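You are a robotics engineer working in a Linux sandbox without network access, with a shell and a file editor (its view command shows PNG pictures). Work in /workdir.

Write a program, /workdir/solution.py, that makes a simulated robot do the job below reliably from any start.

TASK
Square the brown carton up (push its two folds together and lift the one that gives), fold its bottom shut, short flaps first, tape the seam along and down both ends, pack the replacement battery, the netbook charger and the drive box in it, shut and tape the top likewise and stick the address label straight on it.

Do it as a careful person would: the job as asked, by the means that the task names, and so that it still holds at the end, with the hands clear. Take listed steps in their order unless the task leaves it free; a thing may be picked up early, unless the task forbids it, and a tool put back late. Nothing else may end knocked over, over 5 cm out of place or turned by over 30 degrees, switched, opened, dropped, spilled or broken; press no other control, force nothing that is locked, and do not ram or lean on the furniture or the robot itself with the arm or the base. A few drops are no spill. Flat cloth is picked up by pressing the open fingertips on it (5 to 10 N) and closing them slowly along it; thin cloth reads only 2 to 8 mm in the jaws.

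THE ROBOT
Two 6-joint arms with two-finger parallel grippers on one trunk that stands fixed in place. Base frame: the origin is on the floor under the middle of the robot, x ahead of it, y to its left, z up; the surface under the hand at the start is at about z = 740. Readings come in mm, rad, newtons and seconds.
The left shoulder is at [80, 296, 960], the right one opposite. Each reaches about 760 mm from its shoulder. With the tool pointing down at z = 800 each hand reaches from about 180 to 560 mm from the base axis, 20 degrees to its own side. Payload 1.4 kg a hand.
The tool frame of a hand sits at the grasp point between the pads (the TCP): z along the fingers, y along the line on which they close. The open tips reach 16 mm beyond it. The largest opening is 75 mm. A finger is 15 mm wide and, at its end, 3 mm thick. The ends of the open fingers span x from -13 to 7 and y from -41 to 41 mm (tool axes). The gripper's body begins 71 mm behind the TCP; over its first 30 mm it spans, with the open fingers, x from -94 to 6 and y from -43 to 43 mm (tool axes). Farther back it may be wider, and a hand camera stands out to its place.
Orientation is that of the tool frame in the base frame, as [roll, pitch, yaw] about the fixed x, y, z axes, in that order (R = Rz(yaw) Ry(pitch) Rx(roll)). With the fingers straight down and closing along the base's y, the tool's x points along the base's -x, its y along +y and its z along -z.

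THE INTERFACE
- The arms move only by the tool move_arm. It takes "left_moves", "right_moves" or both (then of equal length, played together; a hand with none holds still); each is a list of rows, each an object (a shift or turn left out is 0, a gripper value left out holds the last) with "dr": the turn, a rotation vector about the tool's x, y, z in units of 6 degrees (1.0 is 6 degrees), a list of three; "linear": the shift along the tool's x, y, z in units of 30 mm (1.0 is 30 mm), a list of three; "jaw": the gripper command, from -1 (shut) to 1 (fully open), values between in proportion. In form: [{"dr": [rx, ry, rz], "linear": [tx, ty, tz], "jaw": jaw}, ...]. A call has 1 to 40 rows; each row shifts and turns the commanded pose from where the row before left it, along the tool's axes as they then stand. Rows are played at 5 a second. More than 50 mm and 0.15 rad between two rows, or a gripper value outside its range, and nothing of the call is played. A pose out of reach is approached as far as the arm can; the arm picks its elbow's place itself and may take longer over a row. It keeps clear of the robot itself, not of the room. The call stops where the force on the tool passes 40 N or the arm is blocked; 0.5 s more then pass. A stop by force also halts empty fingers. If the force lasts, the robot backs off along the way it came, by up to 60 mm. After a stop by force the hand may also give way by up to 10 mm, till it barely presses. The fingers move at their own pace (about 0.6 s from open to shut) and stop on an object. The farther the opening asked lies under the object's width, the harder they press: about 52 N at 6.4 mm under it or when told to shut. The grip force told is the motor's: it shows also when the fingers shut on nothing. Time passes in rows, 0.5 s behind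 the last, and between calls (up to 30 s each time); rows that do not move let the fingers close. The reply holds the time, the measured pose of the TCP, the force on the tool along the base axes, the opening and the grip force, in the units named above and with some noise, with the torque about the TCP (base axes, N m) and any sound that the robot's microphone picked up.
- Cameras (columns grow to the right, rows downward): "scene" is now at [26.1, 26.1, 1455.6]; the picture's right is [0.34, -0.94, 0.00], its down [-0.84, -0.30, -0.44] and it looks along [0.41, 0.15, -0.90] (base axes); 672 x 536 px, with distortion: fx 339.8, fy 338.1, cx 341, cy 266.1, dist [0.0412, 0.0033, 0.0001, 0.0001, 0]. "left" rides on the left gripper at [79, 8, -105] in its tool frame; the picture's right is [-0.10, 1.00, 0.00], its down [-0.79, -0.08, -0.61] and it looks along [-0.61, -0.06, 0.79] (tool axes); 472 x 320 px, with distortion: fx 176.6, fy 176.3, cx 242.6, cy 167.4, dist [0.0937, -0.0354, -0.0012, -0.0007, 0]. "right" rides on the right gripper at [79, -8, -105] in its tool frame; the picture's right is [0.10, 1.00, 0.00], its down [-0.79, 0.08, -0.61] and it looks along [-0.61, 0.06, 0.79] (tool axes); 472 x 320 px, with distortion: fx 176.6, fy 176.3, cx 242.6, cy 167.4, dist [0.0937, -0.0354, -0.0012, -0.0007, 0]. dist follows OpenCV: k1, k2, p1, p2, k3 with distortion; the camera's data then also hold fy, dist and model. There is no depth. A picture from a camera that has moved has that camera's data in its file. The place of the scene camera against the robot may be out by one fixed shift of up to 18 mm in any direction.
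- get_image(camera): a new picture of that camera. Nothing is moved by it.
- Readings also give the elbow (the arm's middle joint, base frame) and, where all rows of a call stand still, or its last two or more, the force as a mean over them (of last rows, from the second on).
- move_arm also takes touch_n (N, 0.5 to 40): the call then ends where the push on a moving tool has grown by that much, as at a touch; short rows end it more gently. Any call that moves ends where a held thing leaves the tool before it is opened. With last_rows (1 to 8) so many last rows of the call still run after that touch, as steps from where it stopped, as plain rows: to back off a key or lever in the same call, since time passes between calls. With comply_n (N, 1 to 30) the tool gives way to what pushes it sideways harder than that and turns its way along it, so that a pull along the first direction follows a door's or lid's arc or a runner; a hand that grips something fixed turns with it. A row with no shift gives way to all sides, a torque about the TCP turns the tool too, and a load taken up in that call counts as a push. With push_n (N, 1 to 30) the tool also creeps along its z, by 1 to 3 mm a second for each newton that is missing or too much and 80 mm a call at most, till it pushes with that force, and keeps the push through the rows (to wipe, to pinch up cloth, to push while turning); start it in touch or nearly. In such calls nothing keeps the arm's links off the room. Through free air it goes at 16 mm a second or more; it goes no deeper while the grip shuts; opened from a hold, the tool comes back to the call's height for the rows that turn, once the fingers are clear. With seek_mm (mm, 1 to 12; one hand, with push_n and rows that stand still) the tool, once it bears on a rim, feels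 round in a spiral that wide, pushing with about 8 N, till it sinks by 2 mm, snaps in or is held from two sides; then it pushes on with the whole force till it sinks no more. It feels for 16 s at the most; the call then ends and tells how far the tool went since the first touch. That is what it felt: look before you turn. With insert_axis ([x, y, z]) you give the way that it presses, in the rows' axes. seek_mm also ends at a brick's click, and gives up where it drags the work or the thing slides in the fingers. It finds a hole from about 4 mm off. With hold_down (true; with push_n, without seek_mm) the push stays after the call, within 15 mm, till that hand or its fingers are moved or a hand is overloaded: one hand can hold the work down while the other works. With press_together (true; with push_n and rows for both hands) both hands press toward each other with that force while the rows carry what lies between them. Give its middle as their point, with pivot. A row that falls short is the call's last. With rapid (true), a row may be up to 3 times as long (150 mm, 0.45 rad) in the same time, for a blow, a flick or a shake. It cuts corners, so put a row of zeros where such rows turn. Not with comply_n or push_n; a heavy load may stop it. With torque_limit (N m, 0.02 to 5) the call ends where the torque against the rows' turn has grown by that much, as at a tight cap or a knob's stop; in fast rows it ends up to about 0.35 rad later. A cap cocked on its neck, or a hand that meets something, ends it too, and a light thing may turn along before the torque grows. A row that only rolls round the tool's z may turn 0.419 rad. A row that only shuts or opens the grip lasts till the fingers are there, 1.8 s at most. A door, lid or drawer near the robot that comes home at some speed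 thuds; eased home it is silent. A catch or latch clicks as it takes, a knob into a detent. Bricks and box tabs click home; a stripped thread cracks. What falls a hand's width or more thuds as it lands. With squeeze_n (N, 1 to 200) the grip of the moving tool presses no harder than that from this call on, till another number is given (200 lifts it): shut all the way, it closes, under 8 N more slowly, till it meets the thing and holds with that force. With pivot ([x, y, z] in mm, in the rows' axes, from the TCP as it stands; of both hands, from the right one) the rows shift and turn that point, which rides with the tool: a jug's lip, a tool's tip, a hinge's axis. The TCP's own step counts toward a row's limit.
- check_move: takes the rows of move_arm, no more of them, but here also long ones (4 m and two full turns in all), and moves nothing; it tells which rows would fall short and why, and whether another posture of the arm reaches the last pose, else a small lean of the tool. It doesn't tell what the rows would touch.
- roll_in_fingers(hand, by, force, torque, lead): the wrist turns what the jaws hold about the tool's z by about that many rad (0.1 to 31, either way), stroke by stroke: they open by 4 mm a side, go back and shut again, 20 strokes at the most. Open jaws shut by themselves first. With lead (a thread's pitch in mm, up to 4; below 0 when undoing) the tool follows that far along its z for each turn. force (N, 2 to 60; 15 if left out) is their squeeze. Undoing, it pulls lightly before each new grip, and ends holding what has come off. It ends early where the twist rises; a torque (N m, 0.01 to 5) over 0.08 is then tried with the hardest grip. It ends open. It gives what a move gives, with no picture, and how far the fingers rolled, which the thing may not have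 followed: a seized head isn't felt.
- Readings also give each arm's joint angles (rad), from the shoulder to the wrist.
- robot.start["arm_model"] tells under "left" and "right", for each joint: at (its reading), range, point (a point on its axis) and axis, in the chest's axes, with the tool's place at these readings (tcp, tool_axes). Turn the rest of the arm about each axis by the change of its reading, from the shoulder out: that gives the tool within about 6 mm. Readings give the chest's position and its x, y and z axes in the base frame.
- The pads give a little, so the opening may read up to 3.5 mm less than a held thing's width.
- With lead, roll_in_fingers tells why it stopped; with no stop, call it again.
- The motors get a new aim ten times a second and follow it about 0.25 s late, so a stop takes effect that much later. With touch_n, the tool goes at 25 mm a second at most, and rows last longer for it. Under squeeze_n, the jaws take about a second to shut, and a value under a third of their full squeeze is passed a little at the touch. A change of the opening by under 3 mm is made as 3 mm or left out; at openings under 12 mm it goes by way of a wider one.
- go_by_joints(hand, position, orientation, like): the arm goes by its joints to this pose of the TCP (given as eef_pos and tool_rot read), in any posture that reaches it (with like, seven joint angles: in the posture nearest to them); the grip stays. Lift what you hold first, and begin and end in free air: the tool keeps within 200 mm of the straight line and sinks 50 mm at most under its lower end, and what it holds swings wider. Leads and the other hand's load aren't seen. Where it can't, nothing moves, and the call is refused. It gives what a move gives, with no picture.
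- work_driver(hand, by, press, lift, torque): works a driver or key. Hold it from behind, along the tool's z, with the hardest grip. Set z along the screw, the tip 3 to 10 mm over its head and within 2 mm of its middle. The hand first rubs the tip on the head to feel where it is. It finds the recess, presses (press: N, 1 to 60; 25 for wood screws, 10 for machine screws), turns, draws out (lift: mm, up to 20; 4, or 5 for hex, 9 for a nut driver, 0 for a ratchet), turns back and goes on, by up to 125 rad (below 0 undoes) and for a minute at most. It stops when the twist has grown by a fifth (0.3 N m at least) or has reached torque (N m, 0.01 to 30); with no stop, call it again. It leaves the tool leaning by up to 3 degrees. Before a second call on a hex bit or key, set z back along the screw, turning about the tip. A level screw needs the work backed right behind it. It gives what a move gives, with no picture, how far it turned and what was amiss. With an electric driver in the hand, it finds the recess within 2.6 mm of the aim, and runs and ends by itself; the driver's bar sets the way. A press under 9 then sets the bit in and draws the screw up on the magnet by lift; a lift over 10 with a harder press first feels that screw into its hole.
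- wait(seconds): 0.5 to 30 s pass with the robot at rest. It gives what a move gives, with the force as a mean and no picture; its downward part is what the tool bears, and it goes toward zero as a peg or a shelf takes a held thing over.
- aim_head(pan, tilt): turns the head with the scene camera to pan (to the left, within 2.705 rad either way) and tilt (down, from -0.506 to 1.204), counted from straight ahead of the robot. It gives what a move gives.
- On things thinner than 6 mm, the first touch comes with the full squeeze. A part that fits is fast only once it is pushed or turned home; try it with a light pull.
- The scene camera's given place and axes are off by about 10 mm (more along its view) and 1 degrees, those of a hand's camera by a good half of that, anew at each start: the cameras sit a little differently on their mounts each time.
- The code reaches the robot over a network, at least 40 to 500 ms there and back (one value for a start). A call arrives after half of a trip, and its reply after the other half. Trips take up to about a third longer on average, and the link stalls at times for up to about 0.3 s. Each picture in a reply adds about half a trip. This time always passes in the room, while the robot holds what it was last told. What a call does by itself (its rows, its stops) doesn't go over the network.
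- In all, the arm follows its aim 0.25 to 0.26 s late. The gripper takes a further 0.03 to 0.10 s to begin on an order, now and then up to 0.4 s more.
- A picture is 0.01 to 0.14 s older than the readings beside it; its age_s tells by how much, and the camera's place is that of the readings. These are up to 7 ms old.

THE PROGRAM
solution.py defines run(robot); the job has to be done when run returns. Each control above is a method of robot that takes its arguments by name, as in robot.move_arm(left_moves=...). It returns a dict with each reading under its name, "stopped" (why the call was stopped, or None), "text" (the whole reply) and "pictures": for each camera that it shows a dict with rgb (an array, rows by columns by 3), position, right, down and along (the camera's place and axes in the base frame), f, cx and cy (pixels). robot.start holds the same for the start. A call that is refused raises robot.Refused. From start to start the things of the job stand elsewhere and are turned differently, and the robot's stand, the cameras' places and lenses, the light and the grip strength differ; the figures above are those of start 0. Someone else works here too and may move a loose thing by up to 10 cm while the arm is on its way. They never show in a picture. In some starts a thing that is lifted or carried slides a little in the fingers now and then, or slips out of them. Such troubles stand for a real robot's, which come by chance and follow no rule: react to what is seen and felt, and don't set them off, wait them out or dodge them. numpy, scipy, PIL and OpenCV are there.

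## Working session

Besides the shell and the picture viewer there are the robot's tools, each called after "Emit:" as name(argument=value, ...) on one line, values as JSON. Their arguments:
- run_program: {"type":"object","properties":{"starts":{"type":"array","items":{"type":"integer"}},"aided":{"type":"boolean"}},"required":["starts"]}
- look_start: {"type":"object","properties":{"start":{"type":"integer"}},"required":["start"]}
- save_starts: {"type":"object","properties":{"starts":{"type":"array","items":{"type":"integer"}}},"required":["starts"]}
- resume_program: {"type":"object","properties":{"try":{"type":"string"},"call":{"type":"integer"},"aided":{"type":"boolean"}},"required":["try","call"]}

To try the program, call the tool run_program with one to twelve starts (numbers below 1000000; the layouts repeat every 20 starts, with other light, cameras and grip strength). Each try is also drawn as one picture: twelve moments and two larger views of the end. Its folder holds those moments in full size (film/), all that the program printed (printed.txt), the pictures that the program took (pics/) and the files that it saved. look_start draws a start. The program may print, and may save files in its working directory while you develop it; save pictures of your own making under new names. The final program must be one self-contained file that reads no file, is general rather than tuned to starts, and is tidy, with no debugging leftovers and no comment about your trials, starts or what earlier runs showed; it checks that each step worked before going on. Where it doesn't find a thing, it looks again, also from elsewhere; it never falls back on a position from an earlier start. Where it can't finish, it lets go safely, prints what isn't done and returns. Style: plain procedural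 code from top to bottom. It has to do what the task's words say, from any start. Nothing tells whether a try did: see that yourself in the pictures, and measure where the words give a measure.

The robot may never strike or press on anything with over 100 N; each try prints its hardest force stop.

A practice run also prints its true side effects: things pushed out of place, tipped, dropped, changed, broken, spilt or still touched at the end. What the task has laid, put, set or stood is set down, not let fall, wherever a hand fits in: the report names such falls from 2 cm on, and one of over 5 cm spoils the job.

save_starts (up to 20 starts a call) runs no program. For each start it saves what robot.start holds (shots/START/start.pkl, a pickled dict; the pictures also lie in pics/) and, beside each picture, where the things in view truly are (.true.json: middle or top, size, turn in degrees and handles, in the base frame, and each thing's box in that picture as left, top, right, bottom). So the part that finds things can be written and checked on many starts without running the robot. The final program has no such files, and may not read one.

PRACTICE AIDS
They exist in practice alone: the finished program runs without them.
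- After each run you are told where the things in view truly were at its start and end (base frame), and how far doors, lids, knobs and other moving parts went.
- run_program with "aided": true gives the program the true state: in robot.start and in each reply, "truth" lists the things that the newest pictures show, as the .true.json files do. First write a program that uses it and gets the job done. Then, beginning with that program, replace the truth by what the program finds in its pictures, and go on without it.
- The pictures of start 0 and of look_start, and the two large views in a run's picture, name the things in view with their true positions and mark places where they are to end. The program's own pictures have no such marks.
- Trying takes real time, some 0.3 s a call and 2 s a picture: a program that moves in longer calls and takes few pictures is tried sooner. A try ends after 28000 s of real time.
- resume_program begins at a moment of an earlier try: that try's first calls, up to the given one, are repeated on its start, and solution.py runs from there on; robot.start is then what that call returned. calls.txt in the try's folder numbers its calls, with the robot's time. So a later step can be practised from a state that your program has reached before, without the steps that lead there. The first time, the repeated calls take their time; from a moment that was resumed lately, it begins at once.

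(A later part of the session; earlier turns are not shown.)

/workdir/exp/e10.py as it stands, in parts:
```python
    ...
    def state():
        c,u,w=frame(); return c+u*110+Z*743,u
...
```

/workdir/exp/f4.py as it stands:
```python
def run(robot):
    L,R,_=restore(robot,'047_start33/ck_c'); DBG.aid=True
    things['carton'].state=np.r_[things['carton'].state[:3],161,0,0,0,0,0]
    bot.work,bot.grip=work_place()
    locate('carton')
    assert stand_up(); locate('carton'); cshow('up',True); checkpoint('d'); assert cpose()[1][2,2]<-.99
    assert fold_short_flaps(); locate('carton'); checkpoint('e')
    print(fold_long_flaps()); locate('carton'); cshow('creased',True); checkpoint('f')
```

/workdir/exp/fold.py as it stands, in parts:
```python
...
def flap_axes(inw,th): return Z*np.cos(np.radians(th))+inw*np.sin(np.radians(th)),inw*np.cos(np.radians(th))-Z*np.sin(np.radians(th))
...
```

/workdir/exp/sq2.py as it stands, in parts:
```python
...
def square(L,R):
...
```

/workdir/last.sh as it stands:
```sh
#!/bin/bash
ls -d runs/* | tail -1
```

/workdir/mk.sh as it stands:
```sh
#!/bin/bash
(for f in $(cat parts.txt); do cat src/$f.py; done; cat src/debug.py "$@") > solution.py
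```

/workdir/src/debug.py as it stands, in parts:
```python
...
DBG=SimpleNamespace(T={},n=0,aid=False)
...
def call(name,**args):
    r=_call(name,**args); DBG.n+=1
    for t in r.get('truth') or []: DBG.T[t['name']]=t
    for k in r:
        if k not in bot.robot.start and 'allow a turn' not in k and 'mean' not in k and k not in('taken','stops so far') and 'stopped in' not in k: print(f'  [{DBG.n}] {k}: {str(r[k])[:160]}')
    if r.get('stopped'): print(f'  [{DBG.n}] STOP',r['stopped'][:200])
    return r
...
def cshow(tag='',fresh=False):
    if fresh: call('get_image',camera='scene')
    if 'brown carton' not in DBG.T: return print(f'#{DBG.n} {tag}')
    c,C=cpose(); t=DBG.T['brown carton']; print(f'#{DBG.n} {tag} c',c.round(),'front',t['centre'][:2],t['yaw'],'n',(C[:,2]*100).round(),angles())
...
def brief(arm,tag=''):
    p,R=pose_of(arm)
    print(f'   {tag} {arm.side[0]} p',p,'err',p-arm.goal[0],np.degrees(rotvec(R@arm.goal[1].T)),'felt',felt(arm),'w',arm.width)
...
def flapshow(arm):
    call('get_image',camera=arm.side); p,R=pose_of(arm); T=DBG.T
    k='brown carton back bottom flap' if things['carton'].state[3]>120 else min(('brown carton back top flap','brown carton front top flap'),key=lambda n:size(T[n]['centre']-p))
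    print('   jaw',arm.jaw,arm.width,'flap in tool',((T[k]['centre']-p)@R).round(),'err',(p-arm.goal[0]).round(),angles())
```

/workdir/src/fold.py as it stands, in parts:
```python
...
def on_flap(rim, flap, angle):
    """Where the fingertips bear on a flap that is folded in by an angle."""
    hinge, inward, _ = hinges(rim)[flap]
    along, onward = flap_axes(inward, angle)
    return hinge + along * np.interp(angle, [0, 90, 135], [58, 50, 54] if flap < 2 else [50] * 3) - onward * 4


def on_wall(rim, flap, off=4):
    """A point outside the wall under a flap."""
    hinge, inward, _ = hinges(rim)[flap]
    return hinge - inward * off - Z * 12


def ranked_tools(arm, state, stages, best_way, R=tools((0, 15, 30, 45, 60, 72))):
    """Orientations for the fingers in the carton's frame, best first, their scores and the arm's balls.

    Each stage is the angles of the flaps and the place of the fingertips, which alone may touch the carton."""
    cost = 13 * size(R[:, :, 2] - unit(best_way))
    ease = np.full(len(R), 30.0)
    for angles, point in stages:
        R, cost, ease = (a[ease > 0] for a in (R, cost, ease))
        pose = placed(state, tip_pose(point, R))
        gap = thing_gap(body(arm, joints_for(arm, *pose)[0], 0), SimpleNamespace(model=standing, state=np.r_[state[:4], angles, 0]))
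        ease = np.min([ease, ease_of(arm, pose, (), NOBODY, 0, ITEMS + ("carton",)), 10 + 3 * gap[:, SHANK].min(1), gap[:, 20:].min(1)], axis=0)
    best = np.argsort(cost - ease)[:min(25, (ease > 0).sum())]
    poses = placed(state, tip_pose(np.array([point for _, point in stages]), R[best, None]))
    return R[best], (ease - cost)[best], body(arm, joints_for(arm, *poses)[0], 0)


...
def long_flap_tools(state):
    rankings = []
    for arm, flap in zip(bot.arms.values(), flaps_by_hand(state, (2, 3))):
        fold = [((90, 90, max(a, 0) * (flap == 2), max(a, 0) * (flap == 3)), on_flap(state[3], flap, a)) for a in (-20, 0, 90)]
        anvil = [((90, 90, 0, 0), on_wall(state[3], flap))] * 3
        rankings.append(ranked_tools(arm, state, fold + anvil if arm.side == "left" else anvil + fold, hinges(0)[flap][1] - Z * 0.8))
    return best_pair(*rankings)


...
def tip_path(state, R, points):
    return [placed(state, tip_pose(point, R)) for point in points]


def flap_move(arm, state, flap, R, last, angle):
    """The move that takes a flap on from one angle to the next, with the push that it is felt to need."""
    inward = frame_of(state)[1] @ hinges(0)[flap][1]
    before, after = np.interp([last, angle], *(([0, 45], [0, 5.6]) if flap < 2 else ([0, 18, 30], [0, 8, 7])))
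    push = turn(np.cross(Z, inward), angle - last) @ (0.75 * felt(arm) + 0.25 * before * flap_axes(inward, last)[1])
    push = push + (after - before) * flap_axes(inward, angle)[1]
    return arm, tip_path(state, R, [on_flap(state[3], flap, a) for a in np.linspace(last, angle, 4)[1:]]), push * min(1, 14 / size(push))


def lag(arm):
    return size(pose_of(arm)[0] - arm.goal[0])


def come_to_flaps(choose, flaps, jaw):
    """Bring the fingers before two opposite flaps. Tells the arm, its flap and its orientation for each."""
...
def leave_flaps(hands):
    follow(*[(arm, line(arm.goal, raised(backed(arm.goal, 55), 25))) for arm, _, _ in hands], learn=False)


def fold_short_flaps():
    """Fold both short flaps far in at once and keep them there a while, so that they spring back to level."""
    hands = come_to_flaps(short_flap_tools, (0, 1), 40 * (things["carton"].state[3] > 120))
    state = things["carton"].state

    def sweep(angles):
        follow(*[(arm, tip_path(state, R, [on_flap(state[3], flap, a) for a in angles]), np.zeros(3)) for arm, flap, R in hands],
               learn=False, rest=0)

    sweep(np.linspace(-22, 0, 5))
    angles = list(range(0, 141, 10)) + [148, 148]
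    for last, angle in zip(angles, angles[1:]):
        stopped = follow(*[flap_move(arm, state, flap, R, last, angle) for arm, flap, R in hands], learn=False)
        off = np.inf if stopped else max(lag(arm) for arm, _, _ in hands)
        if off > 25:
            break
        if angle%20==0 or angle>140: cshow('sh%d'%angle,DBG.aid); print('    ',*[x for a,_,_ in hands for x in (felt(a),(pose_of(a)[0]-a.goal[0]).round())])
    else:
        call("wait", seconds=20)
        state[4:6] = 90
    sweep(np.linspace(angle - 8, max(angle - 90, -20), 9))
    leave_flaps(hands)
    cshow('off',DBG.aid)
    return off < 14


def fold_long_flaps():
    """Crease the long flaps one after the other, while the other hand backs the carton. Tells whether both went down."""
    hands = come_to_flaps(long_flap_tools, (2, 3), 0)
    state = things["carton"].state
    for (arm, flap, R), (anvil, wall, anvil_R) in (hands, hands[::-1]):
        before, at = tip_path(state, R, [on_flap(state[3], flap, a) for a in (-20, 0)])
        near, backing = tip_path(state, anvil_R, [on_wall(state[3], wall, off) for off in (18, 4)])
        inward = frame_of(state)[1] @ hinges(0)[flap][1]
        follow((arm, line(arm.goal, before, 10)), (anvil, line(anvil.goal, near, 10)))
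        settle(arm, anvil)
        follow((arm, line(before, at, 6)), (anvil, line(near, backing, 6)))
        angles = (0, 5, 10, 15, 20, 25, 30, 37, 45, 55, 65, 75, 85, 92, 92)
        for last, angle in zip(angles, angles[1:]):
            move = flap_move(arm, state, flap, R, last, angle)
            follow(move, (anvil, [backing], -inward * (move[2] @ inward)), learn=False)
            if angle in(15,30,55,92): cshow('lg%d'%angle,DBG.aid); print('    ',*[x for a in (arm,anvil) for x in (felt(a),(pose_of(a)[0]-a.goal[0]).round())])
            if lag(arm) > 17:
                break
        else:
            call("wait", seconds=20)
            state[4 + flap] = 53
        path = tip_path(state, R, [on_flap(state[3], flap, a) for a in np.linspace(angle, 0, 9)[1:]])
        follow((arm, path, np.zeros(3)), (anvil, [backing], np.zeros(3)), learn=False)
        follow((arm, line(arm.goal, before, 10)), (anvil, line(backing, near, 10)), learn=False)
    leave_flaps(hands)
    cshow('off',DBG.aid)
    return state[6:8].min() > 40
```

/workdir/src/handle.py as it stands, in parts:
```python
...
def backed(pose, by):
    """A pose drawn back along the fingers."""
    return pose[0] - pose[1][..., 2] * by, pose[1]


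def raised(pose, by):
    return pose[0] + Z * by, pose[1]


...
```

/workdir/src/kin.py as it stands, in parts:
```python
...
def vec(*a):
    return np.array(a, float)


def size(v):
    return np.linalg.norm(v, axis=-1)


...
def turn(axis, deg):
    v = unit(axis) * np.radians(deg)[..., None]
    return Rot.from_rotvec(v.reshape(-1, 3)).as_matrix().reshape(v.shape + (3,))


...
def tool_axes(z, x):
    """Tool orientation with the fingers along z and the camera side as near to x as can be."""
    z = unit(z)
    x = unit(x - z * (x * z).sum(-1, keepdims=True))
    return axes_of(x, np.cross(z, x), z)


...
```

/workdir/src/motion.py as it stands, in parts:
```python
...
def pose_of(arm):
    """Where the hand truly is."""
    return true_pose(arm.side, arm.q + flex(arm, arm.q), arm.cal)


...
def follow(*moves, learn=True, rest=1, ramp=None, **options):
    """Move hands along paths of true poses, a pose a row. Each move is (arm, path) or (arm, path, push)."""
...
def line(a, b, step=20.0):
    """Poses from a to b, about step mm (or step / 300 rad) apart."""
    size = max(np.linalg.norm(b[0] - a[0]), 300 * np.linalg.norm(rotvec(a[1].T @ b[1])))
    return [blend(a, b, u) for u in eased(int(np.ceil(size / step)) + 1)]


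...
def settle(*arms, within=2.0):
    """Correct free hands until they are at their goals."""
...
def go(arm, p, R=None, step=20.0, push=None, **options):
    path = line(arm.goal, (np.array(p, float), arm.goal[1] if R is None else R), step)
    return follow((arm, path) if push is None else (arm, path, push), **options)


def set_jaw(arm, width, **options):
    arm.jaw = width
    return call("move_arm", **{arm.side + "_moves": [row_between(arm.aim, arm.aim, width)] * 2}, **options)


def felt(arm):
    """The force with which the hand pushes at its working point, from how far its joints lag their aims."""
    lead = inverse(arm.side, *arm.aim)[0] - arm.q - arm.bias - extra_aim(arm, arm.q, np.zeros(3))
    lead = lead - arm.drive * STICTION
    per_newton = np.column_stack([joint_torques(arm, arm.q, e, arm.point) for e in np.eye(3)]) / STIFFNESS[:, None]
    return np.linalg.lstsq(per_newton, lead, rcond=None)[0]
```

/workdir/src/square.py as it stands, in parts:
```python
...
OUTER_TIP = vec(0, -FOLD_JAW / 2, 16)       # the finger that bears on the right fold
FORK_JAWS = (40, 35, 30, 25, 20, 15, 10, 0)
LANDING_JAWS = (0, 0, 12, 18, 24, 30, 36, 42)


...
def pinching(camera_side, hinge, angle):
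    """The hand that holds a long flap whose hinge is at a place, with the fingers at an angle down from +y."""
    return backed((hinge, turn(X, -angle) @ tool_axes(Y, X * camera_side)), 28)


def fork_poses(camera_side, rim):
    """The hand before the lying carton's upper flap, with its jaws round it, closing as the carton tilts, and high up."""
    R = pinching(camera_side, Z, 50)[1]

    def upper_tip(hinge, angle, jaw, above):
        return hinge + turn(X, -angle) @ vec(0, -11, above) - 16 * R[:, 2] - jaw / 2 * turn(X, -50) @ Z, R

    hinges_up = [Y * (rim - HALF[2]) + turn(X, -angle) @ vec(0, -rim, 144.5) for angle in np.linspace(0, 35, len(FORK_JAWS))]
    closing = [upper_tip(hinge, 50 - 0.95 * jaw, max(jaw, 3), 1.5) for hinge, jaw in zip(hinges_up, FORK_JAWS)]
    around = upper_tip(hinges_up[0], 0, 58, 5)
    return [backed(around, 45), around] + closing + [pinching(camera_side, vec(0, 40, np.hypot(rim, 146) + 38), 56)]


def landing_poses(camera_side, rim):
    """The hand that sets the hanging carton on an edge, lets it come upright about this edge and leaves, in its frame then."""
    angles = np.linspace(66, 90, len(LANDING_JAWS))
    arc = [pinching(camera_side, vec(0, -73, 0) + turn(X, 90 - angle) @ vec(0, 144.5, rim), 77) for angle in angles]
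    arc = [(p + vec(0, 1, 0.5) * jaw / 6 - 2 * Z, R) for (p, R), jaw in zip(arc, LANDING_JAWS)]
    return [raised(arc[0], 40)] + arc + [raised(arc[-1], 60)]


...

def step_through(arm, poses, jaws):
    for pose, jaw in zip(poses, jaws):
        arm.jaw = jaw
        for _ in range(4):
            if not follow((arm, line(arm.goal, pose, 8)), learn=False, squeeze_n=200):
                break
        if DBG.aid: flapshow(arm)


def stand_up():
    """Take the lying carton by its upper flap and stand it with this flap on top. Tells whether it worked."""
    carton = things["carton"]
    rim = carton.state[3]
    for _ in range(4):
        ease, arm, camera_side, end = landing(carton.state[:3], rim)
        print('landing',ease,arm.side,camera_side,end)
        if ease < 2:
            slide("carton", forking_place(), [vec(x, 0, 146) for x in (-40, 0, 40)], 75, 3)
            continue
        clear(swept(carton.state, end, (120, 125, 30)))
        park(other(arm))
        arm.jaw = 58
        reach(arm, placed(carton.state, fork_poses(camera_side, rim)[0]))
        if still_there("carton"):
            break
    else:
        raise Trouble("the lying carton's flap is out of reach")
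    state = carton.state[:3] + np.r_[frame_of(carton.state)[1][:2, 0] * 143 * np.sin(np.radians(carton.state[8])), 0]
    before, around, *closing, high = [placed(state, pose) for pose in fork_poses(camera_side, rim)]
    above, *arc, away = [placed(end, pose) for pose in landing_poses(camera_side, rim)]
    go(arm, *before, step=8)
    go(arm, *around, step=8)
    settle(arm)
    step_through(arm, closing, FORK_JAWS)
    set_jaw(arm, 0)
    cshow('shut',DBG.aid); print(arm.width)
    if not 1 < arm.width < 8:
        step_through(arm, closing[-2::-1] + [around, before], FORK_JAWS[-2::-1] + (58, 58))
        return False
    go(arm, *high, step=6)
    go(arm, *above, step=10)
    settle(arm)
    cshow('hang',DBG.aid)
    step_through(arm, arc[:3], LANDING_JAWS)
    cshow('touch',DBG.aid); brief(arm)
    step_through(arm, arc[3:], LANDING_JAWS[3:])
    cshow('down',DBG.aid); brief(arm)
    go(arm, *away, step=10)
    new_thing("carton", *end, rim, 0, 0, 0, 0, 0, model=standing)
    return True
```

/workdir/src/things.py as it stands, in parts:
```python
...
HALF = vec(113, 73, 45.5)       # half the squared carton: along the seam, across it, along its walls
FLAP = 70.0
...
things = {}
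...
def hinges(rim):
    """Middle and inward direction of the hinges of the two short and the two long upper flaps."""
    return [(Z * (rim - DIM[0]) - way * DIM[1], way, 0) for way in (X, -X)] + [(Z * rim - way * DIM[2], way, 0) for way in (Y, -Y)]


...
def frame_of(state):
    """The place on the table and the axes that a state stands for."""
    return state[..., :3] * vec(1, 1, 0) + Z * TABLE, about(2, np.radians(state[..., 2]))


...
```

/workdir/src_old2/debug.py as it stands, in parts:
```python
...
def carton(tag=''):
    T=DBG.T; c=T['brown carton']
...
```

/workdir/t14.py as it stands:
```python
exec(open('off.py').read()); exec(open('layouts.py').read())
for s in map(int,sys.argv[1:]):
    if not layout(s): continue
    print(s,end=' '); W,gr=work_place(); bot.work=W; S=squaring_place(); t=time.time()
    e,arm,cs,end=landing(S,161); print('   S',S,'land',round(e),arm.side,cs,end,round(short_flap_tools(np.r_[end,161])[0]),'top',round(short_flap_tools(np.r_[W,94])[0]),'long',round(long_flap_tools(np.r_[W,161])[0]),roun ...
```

```bash
cd /workdir; cut -c1-170 runs/053_start33/printed.txt | head -58
```

```text
work [425.  20. 170.] [-61.   14.1  22.8] 45.79188779573411 23.864037509441566
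   fit carton scene 0.72 [333.3  74.9 -91.2 161.   -1.3   4.8  -2.5   6.3  -0.2]
landing 5.846907482276016 right 1 [370. -40. -75.]
   fit carton scene 0.81 [335.   73.6 -91.7 161.   -1.2   5.1  -2.5   5.6  -0.7]
  [181] STOP stopped in row 4 (right hand): the held thing left the tool; the commanded pose is now the measured one
   jaw 40 39.5 flap in tool [7. 0. 5.] err [1. 1. 4.] bbf:-3 lw:89
  [184] STOP stopped in row 2 (right hand): the held thing left the tool; the commanded pose is now the measured one
   jaw 35 33.6 flap in tool [ 7. -2. 11.] err [-1. -1. -3.] bbf:-4 lw:87
   jaw 30 31.3 flap in tool [ 6. -2. 16.] err [-2. -1. -5.] lw:87
  [189] STOP stopped in row 4 (right hand): the held thing left the tool; the commanded pose is now the measured one
   jaw 25 23.7 flap in tool [ 6. -4. 18.] err [ 0. -0. -5.] bbf:-3 lw:87
   jaw 20 20.2 flap in tool [ 6. -6. 24.] err [-0. -1. -2.] lw:86
  [194] STOP stopped in row 4 (right hand): the held thing left the tool; the commanded pose is now the measured one
   jaw 15 14.3 flap in tool [ 6. -5. 26.] err [-0. -2.  3.] bbf:-3 lw:86
  [197] STOP stopped in row 3 (right hand): the held thing left the tool; the commanded pose is now the measured one
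   jaw 10 10.5 flap in tool [ 7. -1. 25.] err [-0.  1.  3.] bbf:-10 lw:85
   jaw 0 3.8 flap in tool [ 7.  3. 26.] err [ 5. -0. 11.] bbf:-16 lw:84
#203 shut c [436.  72. 852.] front [403.0, 79.0] -92.0 n [ 89.  -3. -46.] bbf:-16 lw:84
3.8
#207 hang c [317. -41. 879.] front [250.0, -40.0] -75.0 n [ 36.  10. -93.] bbf:-8 lw:75
   jaw 0 3.1 flap in tool [ 8.  4. 27.] err [12.  6. 19.] bbf:3 ftf:8 lw:73
   jaw 0 3.1 flap in tool [ 7.  3. 27.] err [11.  3. 18.] bbf:6 ftf:8 lw:73
   jaw 12 12.2 flap in tool [7. 1. 8.] err [3. 1. 8.] ftf:3 lw:73
#214 touch c [337. -34. 868.] front [267.0, -31.0] -76.0 n [ 22.   6. -97.] ftf:3 lw:73
    r p [386.  -35.8 970.7] err [3.1 0.8 8. ] [ 1.  -1.5 -0.1] felt [ 0.1 -0.3 -2.4] w 12.2
   jaw 18 18.3 flap in tool [ 6. -3.  8.] err [ 2. -0.  7.] lw:73
   jaw 24 24.4 flap in tool [ 7. -2.  9.] err [ 1. -0.  7.] lw:73
   jaw 30 30.2 flap in tool [ 6.  3. 13.] err [-1. -1.  7.] lw:74
   jaw 36 36.3 flap in tool [ 6. 14.  5.] err [ 0. -1.  8.] lw:74
   jaw 42 42.2 flap in tool [ 7. 18. -4.] err [-1. -0.  9.] lw:74
#225 down c [352. -34. 856.] front [280.0, -34.0] -75.0 n [  -0.   -0. -100.] lw:74
    r p [439.2 -21.3 938.9] err [-0.5 -0.   9.1] [ 0.6 -0.7  0.1] felt [ 0.9 -0.2 -2.7] w 42.2
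   fit carton scene 0.41 0.59 0.59 0.59 [366.5 -22.1 -82.7 161.    4.6  -0.4   1.8  -2.2   4.5]
#230 up c [360. -30. 856.] front [294.0, -28.0] -83.0 n [  -0.   -0. -100.] lw:75
== checkpoint d call 230
tools 29 [ 5.  0. -9.] [-9.  0. -5.] [-5. -0. -9.] [ 9.  0. -5.]
   fit carton scene 0.57 0.58 0.59 [366.3 -32.1 -84.8 161.    4.1  -1.7   6.   -5.4  13.2]
#242 sh20 c [364. -28. 856.] front [292.0, -35.0] -82.0 n [  -0.   -0. -100.] lbf:20 lw:88 rbf:21
     [ 0.4 -4.1 -0.5] [-3.  6. -3.] [-0.2  4.2 -2.7] [-0. -3.  0.]
#245 sh40 c [363. -29. 856.] front [292.0, -38.0] -81.0 n [  -0.   -0. -100.] lbf:45 lw:88 rbf:49
     [ 0.5 -4.5 -1.8] [-5.  0. -3.] [-0.7  3.7 -2.1] [-0.  1. -5.]
#248 sh60 c [363. -29. 856.] front [292.0, -38.0] -81.0 n [  -0.   -0. -100.] lbf:62 lw:88 rbf:62
     [ 0.8 -3.2 -3.2] [-5.  2. -1.] [-0.8  3.1 -3.6] [ 1. -2.  1.]
#251 sh80 c [363. -29. 856.] front [292.0, -38.0] -81.0 n [  -0.   -0. -100.] lbf:92 lw:88 rbf:87
     [ 0.3 -1.1 -3.1] [-4.  2. -4.] [-0.6  1.7 -4.9] [ 1. -1. -0.]
#254 sh100 c [363. -29. 856.] front [292.0, -38.0] -81.0 n [  -0.   -0. -100.] lbf:112 lw:88 rbf:111
     [-0.3  2.2 -1.5] [-2. -4. -4.] [-0.4 -1.2 -3.3] [-3.  1. -3.]
#257 sh120 c [363. -29. 856.] front [292.0, -38.0] -81.0 n [  -0.   -0. -100.] lbf:133 lw:88 rbf:129
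     [-0.7  2.8 -1.1] [-4.  1. -2.] [-0.1 -1.7 -3.1] [-2. -2. -1.]
#260 sh140 c [364. -29. 856.] front [292.0, -38.0] -81.0 n [  -0.   -0. -100.] lbf:149 lw:88 rbf:149
     [-0.3  3.2 -1.1] [-2.  0. -0.] [ 0.2 -2.1 -2.3] [-2. -4. -1.]
#262 sh148 c [364. -28. 856.] front [293.0, -37.0] -81.0 n [  -0.   -0. -100.] lbf:147 lw:88 rbf:149
     [ 0.1  4.2 -2.7] [-0. -6.  5.] [ 0.6 -2.3 -3.6] [-1.  1.  3.]
#264 sh148 c [364. -28. 856.] front [293.0, -37.0] -81.0 n [  -0.   -0. -100.] lbf:147 lw:88 rbf:149
     [ 0.4  4.8 -3.9] [-1. -6.  4.] [ 0.9 -2.4 -4.7] [-1.  1.  3.]
#268 off c [363. -26. 856.] front [292.0, -36.0] -81.0 n [  -0.   -0. -100.] lbf:89 lw:88 rbf:90
   fit carton scene 0.61 0.63 0.61 0.61 [364.7 -23.2 -80.7 161.   87.9  87.6   1.1  -5.    1.5]
== checkpoint e call 272
```

```bash
cd /workdir; python - <<'E'
s=open('src/square.py').read()
s=s.replace('''FORK_JAWS = (40, 35, 30, 25, 20, 15, 10, 0)
LANDING_JAWS = (0, 0, 12, 18, 24, 30, 36, 42)
''','')
s=s.replace('''    hinges_up = [Y * (rim - HALF[2]) + turn(X, -angle) @ vec(0, -rim, 144.5) for angle in np.linspace(0, 35, len(FORK_JAWS))]
    closing = [upper_tip(hinge, 50 - 0.95 * jaw, max(jaw, 3), 1.5) for hinge, jaw in zip(hinges_up, FORK_JAWS)]
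''','''    hinges_up = [Y * (rim - HALF[2]) + turn(X, -angle) @ vec(0, -rim, 144.5) for angle in np.linspace(0, 30, 10)]
    closing = [upper_tip(hinge, 50 - 0.95 * jaw, max(jaw, 3), 1.5) for hinge, jaw in zip(hinges_up, np.linspace(32, 0, 10))]
''').replace("hinge + turn(X, -angle) @ vec(0, -11, above)","hinge + turn(X, -angle) @ vec(0, -7, above)")
s=s.replace('''    angles = np.linspace(66, 90, len(LANDING_JAWS))
    arc = [pinching(camera_side, vec(0, -73, 0) + turn(X, 90 - angle) @ vec(0, 144.5, rim), 77) for angle in angles]
    arc = [(p + vec(0, 1, 0.5) * jaw / 6 - 2 * Z, R) for (p, R), jaw in zip(arc, LANDING_JAWS)]
''','''    arc = [pinching(camera_side, vec(0, -73, 0) + turn(X, 90 - angle) @ vec(0, 144.5, rim), 77) for angle in np.linspace(67, 90, 9)]
    arc = [(p + vec(0, 0.5, 1.3) * k, R) for k, (p, R) in enumerate(arc)]
''')
a=s.index('def step_through'); b=s.index('def stand_up')
s=s[:a]+'''def with_jaws(arm, path, first, last):
    """Follow a path while the jaws go from one width to another, and go on if the flap rattles between them."""
    widths, done = np.linspace(first, last, len(path)), 0
    arm.jaw = last
    for _ in range(6):
        if not follow((arm, path[done:]), ramp=widths[done], learn=False, rest=2, squeeze_n=200):
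            break
        done = max(done, np.argmin([size(p - arm.goal[0]) for p, _ in path]))
    if DBG.aid: flapshow(arm)


'''+s[b:]
s=s.replace('''    step_through(arm, closing, FORK_JAWS)
    set_jaw(arm, 0)
''','''    with_jaws(arm, line(around, closing[0], 3), 58, 32)
    with_jaws(arm, closing, 32, 0)
''').replace("step_through(arm, closing[-2::-1] + [around, before], FORK_JAWS[-2::-1] + (58, 58))","with_jaws(arm, closing[::-1] + [around], 0, 58)\n        go(arm, *before, step=8)")
s=s.replace('''    step_through(arm, arc[:3], LANDING_JAWS)
    cshow('touch',DBG.aid); brief(arm)
    step_through(arm, arc[3:], LANDING_JAWS[3:])
''','''    go(arm, *arc[0], step=6, learn=False)
    cshow('touch',DBG.aid); brief(arm)
    with_jaws(arm, arc, 10, 42)
''')
open('src/square.py','w').write(s)
s=open('src/fold.py').read()
s=s.replace("[58, 50, 54] if flap < 2 else [50] * 3)","[58, 50, 54] if flap < 2 else [56, 50, 50])")
s=s.replace('''    push = push + (after - before) * flap_axes(inward, angle)[1]
''','''    along, onward = flap_axes(inward, angle)
    push = push + (after - before) * onward
    if flap > 1 and angle < 35:
        push = push - along * (push @ along + 0.3 * push @ onward)
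''').replace("(anvil, [backing], -inward * (move[2] @ inward))","(anvil, [backing], -(inward + Z / 4) * (move[2] @ inward))").replace("inward * off - Z * 12","inward * off - Z * 10")
s=s.replace('''    for (arm, flap, R), (anvil, wall, anvil_R) in (hands, hands[::-1]):
''','''    for (arm, flap, R), (anvil, wall, anvil_R) in (hands, hands[::-1]):
        if state[4 + flap] > 44:
            continue
''')
s=s.replace("        if angle%20==0 or angle>140: cshow","        if angle in (20,60,148): cshow").replace("if angle in(15,30,55,92): cshow","if angle in(5,15,30,55): cshow")
open('src/fold.py','w').write(s)
E
./mk.sh exp/f4.py
```

```text
(no output)
```

Emit:
resume_program(try="047_start33", call=165, aided=true)

```text
start 33: the program ran to its end; ended at 755 s after 175 calls; force stops 0; side effects: none; picture: runs/054_start33/film.png
truly, at the start (base frame, mm): brown carton middle [249.0, 105.0, 742.0], turned -74.0 degrees; replacement battery middle [371.0, 323.0, 749.0], turned 168.0 degrees; brown carton inside top [211.0, 94.0, 813.0], turned -74.0 degrees; netbook charger middle [498.0, 48.0, 754.0], turned 109.0 degrees; drive box middle [516.0, 206.0, 751.0], turned 175.0 degrees; address label middle [506.0, -178.0, 815.0], turned -98.0 degrees; brown carton back wall middle [287.0, -30.0, 751.0], turned to 178.0 degrees (shut 90.0, open 0.0); brown carton back bottom flap middle [209.0, -52.0, 751.0], turned to 0.0 degrees (shut 90.0, open 0.0); brown carton back top flap middle [366.0, -8.0, 751.0], turned to 0.0 degrees (shut 90.0, open 0.0); brown carton left top flap middle [313.0, 165.0, 748.0], turned to 0.0 degrees (shut 90.0, open 0.0); brown carton front bottom flap middle [171.0, 83.0, 742.0], turned to 0.0 degrees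 (shut 90.0, open 0.0); brown carton left wall middle [238.0, 143.0, 748.0], turned to 2.0 degrees (shut 90.0, open 0.0); brown carton front top flap middle [328.0, 127.0, 742.0], turned to 0.0 degrees (shut 90.0, open 0.0); brown carton left bottom flap middle [164.0, 122.0, 748.0], turned to 0.0 degrees (shut 90.0, open 0.0); label feeder middle [531.0, -182.0, 777.0], turned -98.0 degrees; red tape gun middle [460.0, -357.0, 769.0], turned 2.0 degrees
truly, at the end (base frame, mm): brown carton middle [389.0, -96.0, 856.0], turned -9.0 degrees; replacement battery middle [371.0, 323.0, 749.0], turned 168.0 degrees; brown carton inside top [400.0, -25.0, 896.0], turned -9.0 degrees; netbook charger middle [551.0, 339.0, 754.0], turned 111.0 degrees; drive box middle [533.0, 239.0, 751.0], turned 152.0 degrees; address label middle [506.0, -178.0, 815.0], turned -98.0 degrees; folded blue t-shirt middle [313.0, -680.0, 771.0], turned -89.0 degrees; folded grey t-shirt middle [305.0, -688.0, 750.0], turned -91.0 degrees
truly, parts that move: brown carton back wall turns from 90 (shut) to 0 (open) degrees: 178 at the start, 85.1 to 178 on the way, 92.8 at the end; brown carton back bottom flap turns from 90 (shut) to 0 (open) degrees: 0 at the start, -27.8 to 90.3 on the way, 52.9 at the end; brown carton back top flap turns from 90 (shut) to 0 (open) degrees: 0 at the start, -1 to 8.3 on the way, 1.5 at the end; brown carton left top flap turns from 90 (shut) to 0 (open) degrees: 0 at the start, 0 to 1.4 on the way, 1.3 at the end; brown carton front bottom flap turns from 90 (shut) to 0 (open) degrees: 0 at the start, -0.9 to 4.8 on the way, 1.4 at the end; brown carton left wall turns from 90 (shut) to 0 (open) degrees: 2 at the start, 2 to 94.9 on the way, 87.2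 at the end; brown carton front top flap turns from 90 (shut) to 0 (open) degrees: 0 at the start, 0 to 10.6 on the way, 1.3 at the end; brown carton left bottom flap turns from 90 (shut) to 0 (open) degrees: 0 at the start, 0 to 149.3 on the way, 89.9 at the end
 sh148 c [426.  54. 856.] front [354.0, 55.0] -90.0 n [  -0.   -0. -100.] bbf:-8 lbf:149 lw:88 rbf:148
     [ 0.5  3.5 -2.9] [-0. -1.  1.] [ 0.5 -3.6 -4.4] [-1.  4.  4.]
#259 off c [426.  52. 856.] front [354.0, 54.0] -90.0 n [  -0.   -0. -100.] bbf:-8 lbf:90 lw:88 rbf:89
   fit carton scene 0.66 [428.3  56.9 -89.5 161.   86.2  88.4   2.1 -12.2   1.4]
== checkpoint e call 263
drag [428.3  56.9 -89.5] [425.  20. -10.] left -1.0 -1.0 -30.0 0.0 110 10
   fit carton scene 0.70 [427.7  54.6 -89.3 161.   86.2  87.6   2.3 -12.3   2.4]
#278 dragged c [423.  13. 858.] front [408.0, -57.0] -10.0 n [   1.   -1. -100.] bbf:-8 lbf:90 lw:87 rbf:89
    l p [412.9 -50.5 951.2] err [ 0.  -1.8  0.2] [-0.2 -0.   0.3] felt [0. 0. 0.] w 2.9
   fit carton scene 0.63 0.61 0.59 0.62 [426.7  15.7  -9.4 161.   88.1  85.    0.4  -8.9   2.4]
tools 26 [ 4. -6. -7.] [-9. -1. -4.] [ 0.  7. -7.] [-0. -7. -7.]
   fit carton scene 0.72 [426.7  15.9  -9.5 161.   90.4  84.6   0.   -8.2   2.4]
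#295 lg5 c [423.  11. 857.] front [408.0, -59.0] -10.0 n [  -0.    1. -100.] bbf:4 lbf:89 lw:87 rbf:89
     [-0.7 -2.4 -0.7] [ 1.  1. -1.] [ 0.4  2.6 -0.3] [-1. -3. -2.]
#298 lg15 c [422.  14. 858.] front [408.0, -57.0] -8.0 n [  -0.    2. -100.] bbf:20 lbf:89 lw:87 rbf:89
     [-1.1 -5.7 -3.3] [-2. -1. -0.] [ 0.9  5.6 -0.7] [-2. -1. -3.]
#302 lg30 c [422.  14. 856.] front [408.0, -57.0] -8.0 n [  -0.   -0. -100.] bbf:36 lbf:89 lw:87 rbf:89
     [-0.9 -4.4 -4.3] [-3.  1. -3.] [ 0.6  4.2 -0.7] [-0. -1. -1.]
#306 lg55 c [421.  14. 856.] front [407.0, -57.0] -8.0 n [  -0.   -0. -100.] bbf:62 lbf:89 lw:87 rbf:89
     [-0.4 -4.9 -5.6] [-3.  3. -3.] [ 0.7  4.2 -1. ] [ 0. -1. -0.]
#322 lg5 c [416.  12. 857.] front [402.0, -58.0] -8.0 n [  -0.   -1. -100.] bbf:53 fbf:4 lbf:90 lw:87 rbf:89
     [ 0.2  2.4 -0.3] [-0. -2. -3.] [-0.6 -2.2 -0.6] [ 2.  1. -0.]
#325 lg15 c [406.   6. 877.] front [394.0, -60.0] -6.0 n [ -2. -35. -94.] bbf:53 fbf:3 lbf:90 lw:87 rbf:89
     [ 0.5  5.7 -3.5] [2. 0. 1.] [-0.2 -5.7 -0.3] [-9.  1. -6.]
#329 lg30 c [408.  12. 874.] front [397.0, -55.0] -7.0 n [ -4. -33. -94.] bbf:53 lbf:90 lw:87 rbf:89
     [-0.   6.2 -4.1] [  1. -10.  -8.] [-0.4 -6.1 -0.2] [-5.  6. -8.]
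#335 off c [404. -26. 856.] front [389.0, -96.0] -9.0 n [  -0.   -0. -100.] bbf:52 lbf:89 lw:87 rbf:89
False
   fit carton scene 0.26 0.66 [406.2 -21.8  -7.7 161.   87.1  83.9  -0.6  50.6   3.5]
#340 creased c [404. -26. 856.] front [389.0, -96.0] -9.0 n [  -0.   -0. -100.] bbf:52 lbf:89 lw:87 rbf:89
== checkpoint f call 340
```

```bash
cd /workdir; cut -c1-170 $(./last.sh)/printed.txt | head -32
```

```text
work [425.  20. 170.] [-61.   14.1  22.8] 45.79188779573411 23.864037509441566
   fit carton scene 0.67 [333.1  74.7 -91.1 161.   -1.    4.8  -2.2   5.4  -0.4]
landing 9.308969329369834 left -1 [410.  60. -90.]
move charger 7 left [531. 100. 110.] [555. 350. 110.] 15.0
   fit charger left 1.00 [529.5  96.4 109.4]
take charger left 39.9
   fit charger left 0.94 [550.3 348.8 110.9]
   fit carton scene 0.71 [334.6  73.6 -91.2 161.    2.7   5.7  -2.2   4.4  -0.6]
   jaw 32 30.4 flap in tool [-1.  2.  8.] err [ 3. -2.  7.] bbf:-9 lw:94
  [209] STOP stopped in row 7 (left hand): the held thing left the tool; the commanded pose is now the measured one
   jaw 0 3.6 flap in tool [-4. -5. 14.] err [ 4. -1.  8.] bbf:-19 lw:94
#212 shut c [413.  64. 848.] front [383.0, 58.0] -91.0 n [ 91.  -2. -42.] bbf:-19 lw:94
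3.6
#217 hang c [366.  54. 886.] front [302.0, 54.0] -91.0 n [ 46.  -1. -89.] bbf:-13 lw:89
#219 touch c [373.  54. 869.] front [305.0, 54.0] -90.0 n [ 33.  -0. -94.] ftf:10 lw:90
    l p [414.   59.4 986.9] err [13.2 -0.6 15. ] [-0.5 -4.9  0.8] felt [-1.7 -0.3 -3.9] w 3.4
   jaw 42 42.0 flap in tool [-9.  7. -6.] err [1. 0. 2.] bbf:-8 lw:88
#222 down c [416.  52. 862.] front [344.0, 54.0] -90.0 n [   8.   -0. -100.] bbf:-8 lw:88
    l p [480.2  60.4 940.6] err [1.  0.4 1.9] [ 0.  -0.4 -0.1] felt [-0.1 -0.  -0.4] w 42.0
   fit carton scene 0.67 [427.2  56.8 -90.9 161.    0.1  -2.1   2.3   6.8   0.7]
#227 up c [426.  51. 856.] front [354.0, 54.0] -90.0 n [  -0.   -0. -100.] bbf:-8 lw:87
== checkpoint d call 227
tools 27 [ 5.  0. -9.] [-9.  0. -5.] [-5. -0. -9.] [ 9.  0. -5.]
   fit carton scene 0.68 [427.4  56.4 -90.  161.   -1.3  -1.7   2.  -14.3   1.7]
#238 sh20 c [426.  50. 856.] front [354.0, 53.0] -90.0 n [  -0.   -0. -100.] bbf:-8 lbf:20 lw:88 rbf:16
     [-0.1 -3.7 -1.6] [1. 4. 0.] [ 0.8  5.  -2.9] [  1. -10.  -2.]
#243 sh60 c [424.  54. 856.] front [352.0, 55.0] -90.0 n [  -0.   -0. -100.] bbf:-8 lbf:63 lw:88 rbf:60
     [-0.1 -3.  -3.3] [-2.  2. -1.] [-0.7  4.2 -4.6] [ 1. -2.  0.]
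#253 sh148 c [426.  54. 856.] front [354.0, 55.0] -90.0 n [  -0.   -0. -100.] bbf:-8 lbf:149 lw:88 rbf:148
     [ 0.3  3.2 -2.1] [-0. -1.  1.] [ 0.5 -3.3 -3.7] [-1.  5.  5.]
#255 sh148 c [426.  54. 856.] front [354.0, 55.0] -90.0 n [  -0.   -0. -100.] bbf:-8 lbf:149 lw:88 rbf:148
     [ 0.5  3.5 -2.9] [-0. -1.  1.] [ 0.5 -3.6 -4.4] [-1.  4.  4.]
```

```bash
cd /workdir
python - <<'E'
s=open('src/square.py').read()
s=s.replace("turn(X, -angle) @ tool_axes(Y, X * camera_side)), 28)","turn(X, -angle) @ tool_axes(Y, X * camera_side)), 47)")
a=s.index('def fork_poses'); b=s.index('def landing_poses')
s=s[:a]+'''def fork_poses(camera_side, rim):
    """The hand before the lying carton's upper flap, with its jaws round it, closing as the carton tilts, and high up."""
    R = pinching(camera_side, Z, 50)[1]

    def at_edge(jaw):
        """The flap's edge rests on the lower pad, and the carton tilts about its far end as the jaws bend the flap."""
        bend = 50 - np.degrees(np.arctan(max(jaw - 3, 0) / 41))
        hinge = Y * (rim - HALF[2]) + turn(X, -0.9 * max(bend - 15, 0)) @ vec(0, -rim, 144.5)
        return hinge + turn(X, -max(bend, 0)) @ vec(0, -FLAP, -1.5) + turn(X, -50) @ vec(0, 25, jaw / 2), R

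    around = raised(at_edge(51), 3)
    return [backed(around, 45), around] + [at_edge(jaw) for jaw in np.linspace(32, 0, 10)] + [
        pinching(camera_side, vec(0, 40, np.hypot(rim, 146) + 30), 56)]


'''+s[b:]
s=s.replace("return [raised(arc[0], 40)] + arc","return [raised(arc[0], 34)] + arc").replace("np.linspace(67, 90, 9)","np.linspace(65, 90, 9)").replace("vec(0, 0.5, 1.3) * k","vec(0, 1.2, 0.5) * k").replace("with_jaws(arm, arc, 10, 42)","with_jaws(arm, arc, 8, 42)").replace("raised(arc[-1], 60)]","raised(arc[-1], 50)]")
s=s.replace("with_jaws(arm, line(around, closing[0], 3), 58, 32)","with_jaws(arm, line(around, closing[0], 3), 60, 32)").replace("arm.jaw = 58","arm.jaw = 60").replace("+ [around], 0, 58)","+ [around], 0, 60)")
open('src/square.py','w').write(s)
s=open('src/fold.py').read()
a=s.index('def on_wall'); b=s.index('def ranked_tools')
s=s[:a]+'''def behind(rim, flap, angle, off=4):
    """Where the fingertips back the carton: low on a flap that still stands, else on the wall under it."""
    hinge, inward, _ = hinges(rim)[flap]
    return hinge - inward * off + (flap_axes(inward, angle)[0] * 28 if angle < 25 else -Z * 10)


'''+s[b:]
s=s.replace("anvil = [((90, 90, 0, 0), on_wall(state[3], flap))] * 3","anvil = [((90, 90, 0, 0), behind(state[3], flap, angle)) for angle in (50, 50, 0)]")
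s=s.replace('''    if flap > 1 and angle < 35:
        push = push - along * (push @ along + 0.3 * push @ onward)
''','''    if flap > 1 and angle < 35:
        push = push - along * (push @ along + 0.2 * push @ onward)
''')
a=s.index('def fold_long_flaps')
s=s[:a]+'''def crease(hand, backer, angles):
    """Fold a long flap through some angles while the other hand backs the carton. Tells whether the flap went along."""
    (arm, flap, R), (anvil, opposite, anvil_R), state = hand, backer, things["carton"].state
    before, at = tip_path(state, R, [on_flap(state[3], flap, angles[0] + a) for a in (-22, 0)])
    near, backing = tip_path(state, anvil_R, [behind(state[3], opposite, state[4 + opposite], off) for off in (20, 4)])
    inward = frame_of(state)[1] @ hinges(0)[flap][1]
    follow((arm, line(arm.goal, before, 10)), (anvil, line(anvil.goal, near, 10)))
    settle(arm, anvil)
    follow((arm, line(before, at, 6)), (anvil, line(near, backing, 6)))
    for last, angle in zip(angles, angles[1:]):
        move = flap_move(arm, state, flap, R, last, angle)
        went = not follow(move, (anvil, [backing], -(inward + Z / 8) * (move[2] @ inward)), learn=False) and lag(arm) < 17
        if angle in(15,34,55): cshow('lg%d'%angle,DBG.aid); print('    ',*[x for a in (arm,anvil) for x in (felt(a),(pose_of(a)[0]-a.goal[0]).round())])
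        if not went:
            break
    if went and angle > 90:
        call("wait", seconds=20)
    state[4 + flap] = went * np.interp(angle, [20, 92], [3, 53])
    path = tip_path(state, R, [on_flap(state[3], flap, a) for a in np.linspace(angle, state[4 + flap] - 20, 7)[1:]])
    follow((arm, path, np.zeros(3)), (anvil, [backing] * 4 + line(backing, near, 8), np.zeros(3)), learn=False)
    cshow('off',DBG.aid)
    return went


def fold_long_flaps():
    """Crease the long flaps, so that they stay half shut. The first is only broken until the second is done."""
    first, second = come_to_flaps(long_flap_tools, (2, 3), 0)
    angles = (0, 5, 10, 15, 21, 27, 34, 44, 55, 65, 75, 85, 92, 92)
    went = crease(first, second, angles[:7]) and crease(second, first, angles) and crease(first, second, angles[2:])
    leave_flaps((first, second))
    return went
'''
open('src/fold.py','w').write(s)
E
./mk.sh exp/f4.py; export OMP_NUM_THREADS=1 OPENBLAS_NUM_THREADS=1; (python t14.py 0 1 2 4 5 6 > tmp/a.txt 2>&1 & python t14.py 9 11 12 13 17 > tmp/b.txt 2>&1; wait); cat tmp/a.txt tmp/b.txt | grep -v work
```

```text
   S [334.   89.9 -82.7] land 12 left -1 [390.  80. -90.] 28 top -8 long 29 29 t1
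   S [ 443.3   -3.6 -105.7] land 12 left 1 [ 370.   60. -105.] 19 top 15 long 26 26 t1
   S [ 342.   -76.5 -102.3] land 12 right 1 [350. -40. -75.] 22 top 15 long 26 26 t1
   S [340.7 -93.7 -89. ] land 14 right 1 [370. -40. -75.] 20 top 15 long 26 26 t1
   S [ 389.5  -10.9 -105. ] land 12 left -1 [410. 140. -90.] 20 top -20 long 26 26 t1
   S [ 403.4 -142.5  -85.8] land 14 right 1 [370. -40. -75.] 20 top 15 long 26 26 t1
   S [336.3 -32.9 -97.1] land 12 right 1 [350. -60. -75.] 21 top 15 long 26 26 t1
   S [ 476.3 -160.9  -93.3] land 12 right 1 [ 430. -120.  -90.] 21 top 15 long 26 26 t1
   S [334.5  16.5 -90.6] land 13 left -1 [ 350.   60. -105.] 21 top -57 long 26 29 t1
   S [331.2  44.3 -98.5] land 10 left -1 [ 370.   20. -105.] 22 top -6 long 26 29 t2
   S [376.7 -78.2 -90.2] land 13 right 1 [ 410. -100.  -90.] 25 top 15 long 26 26 t1
```

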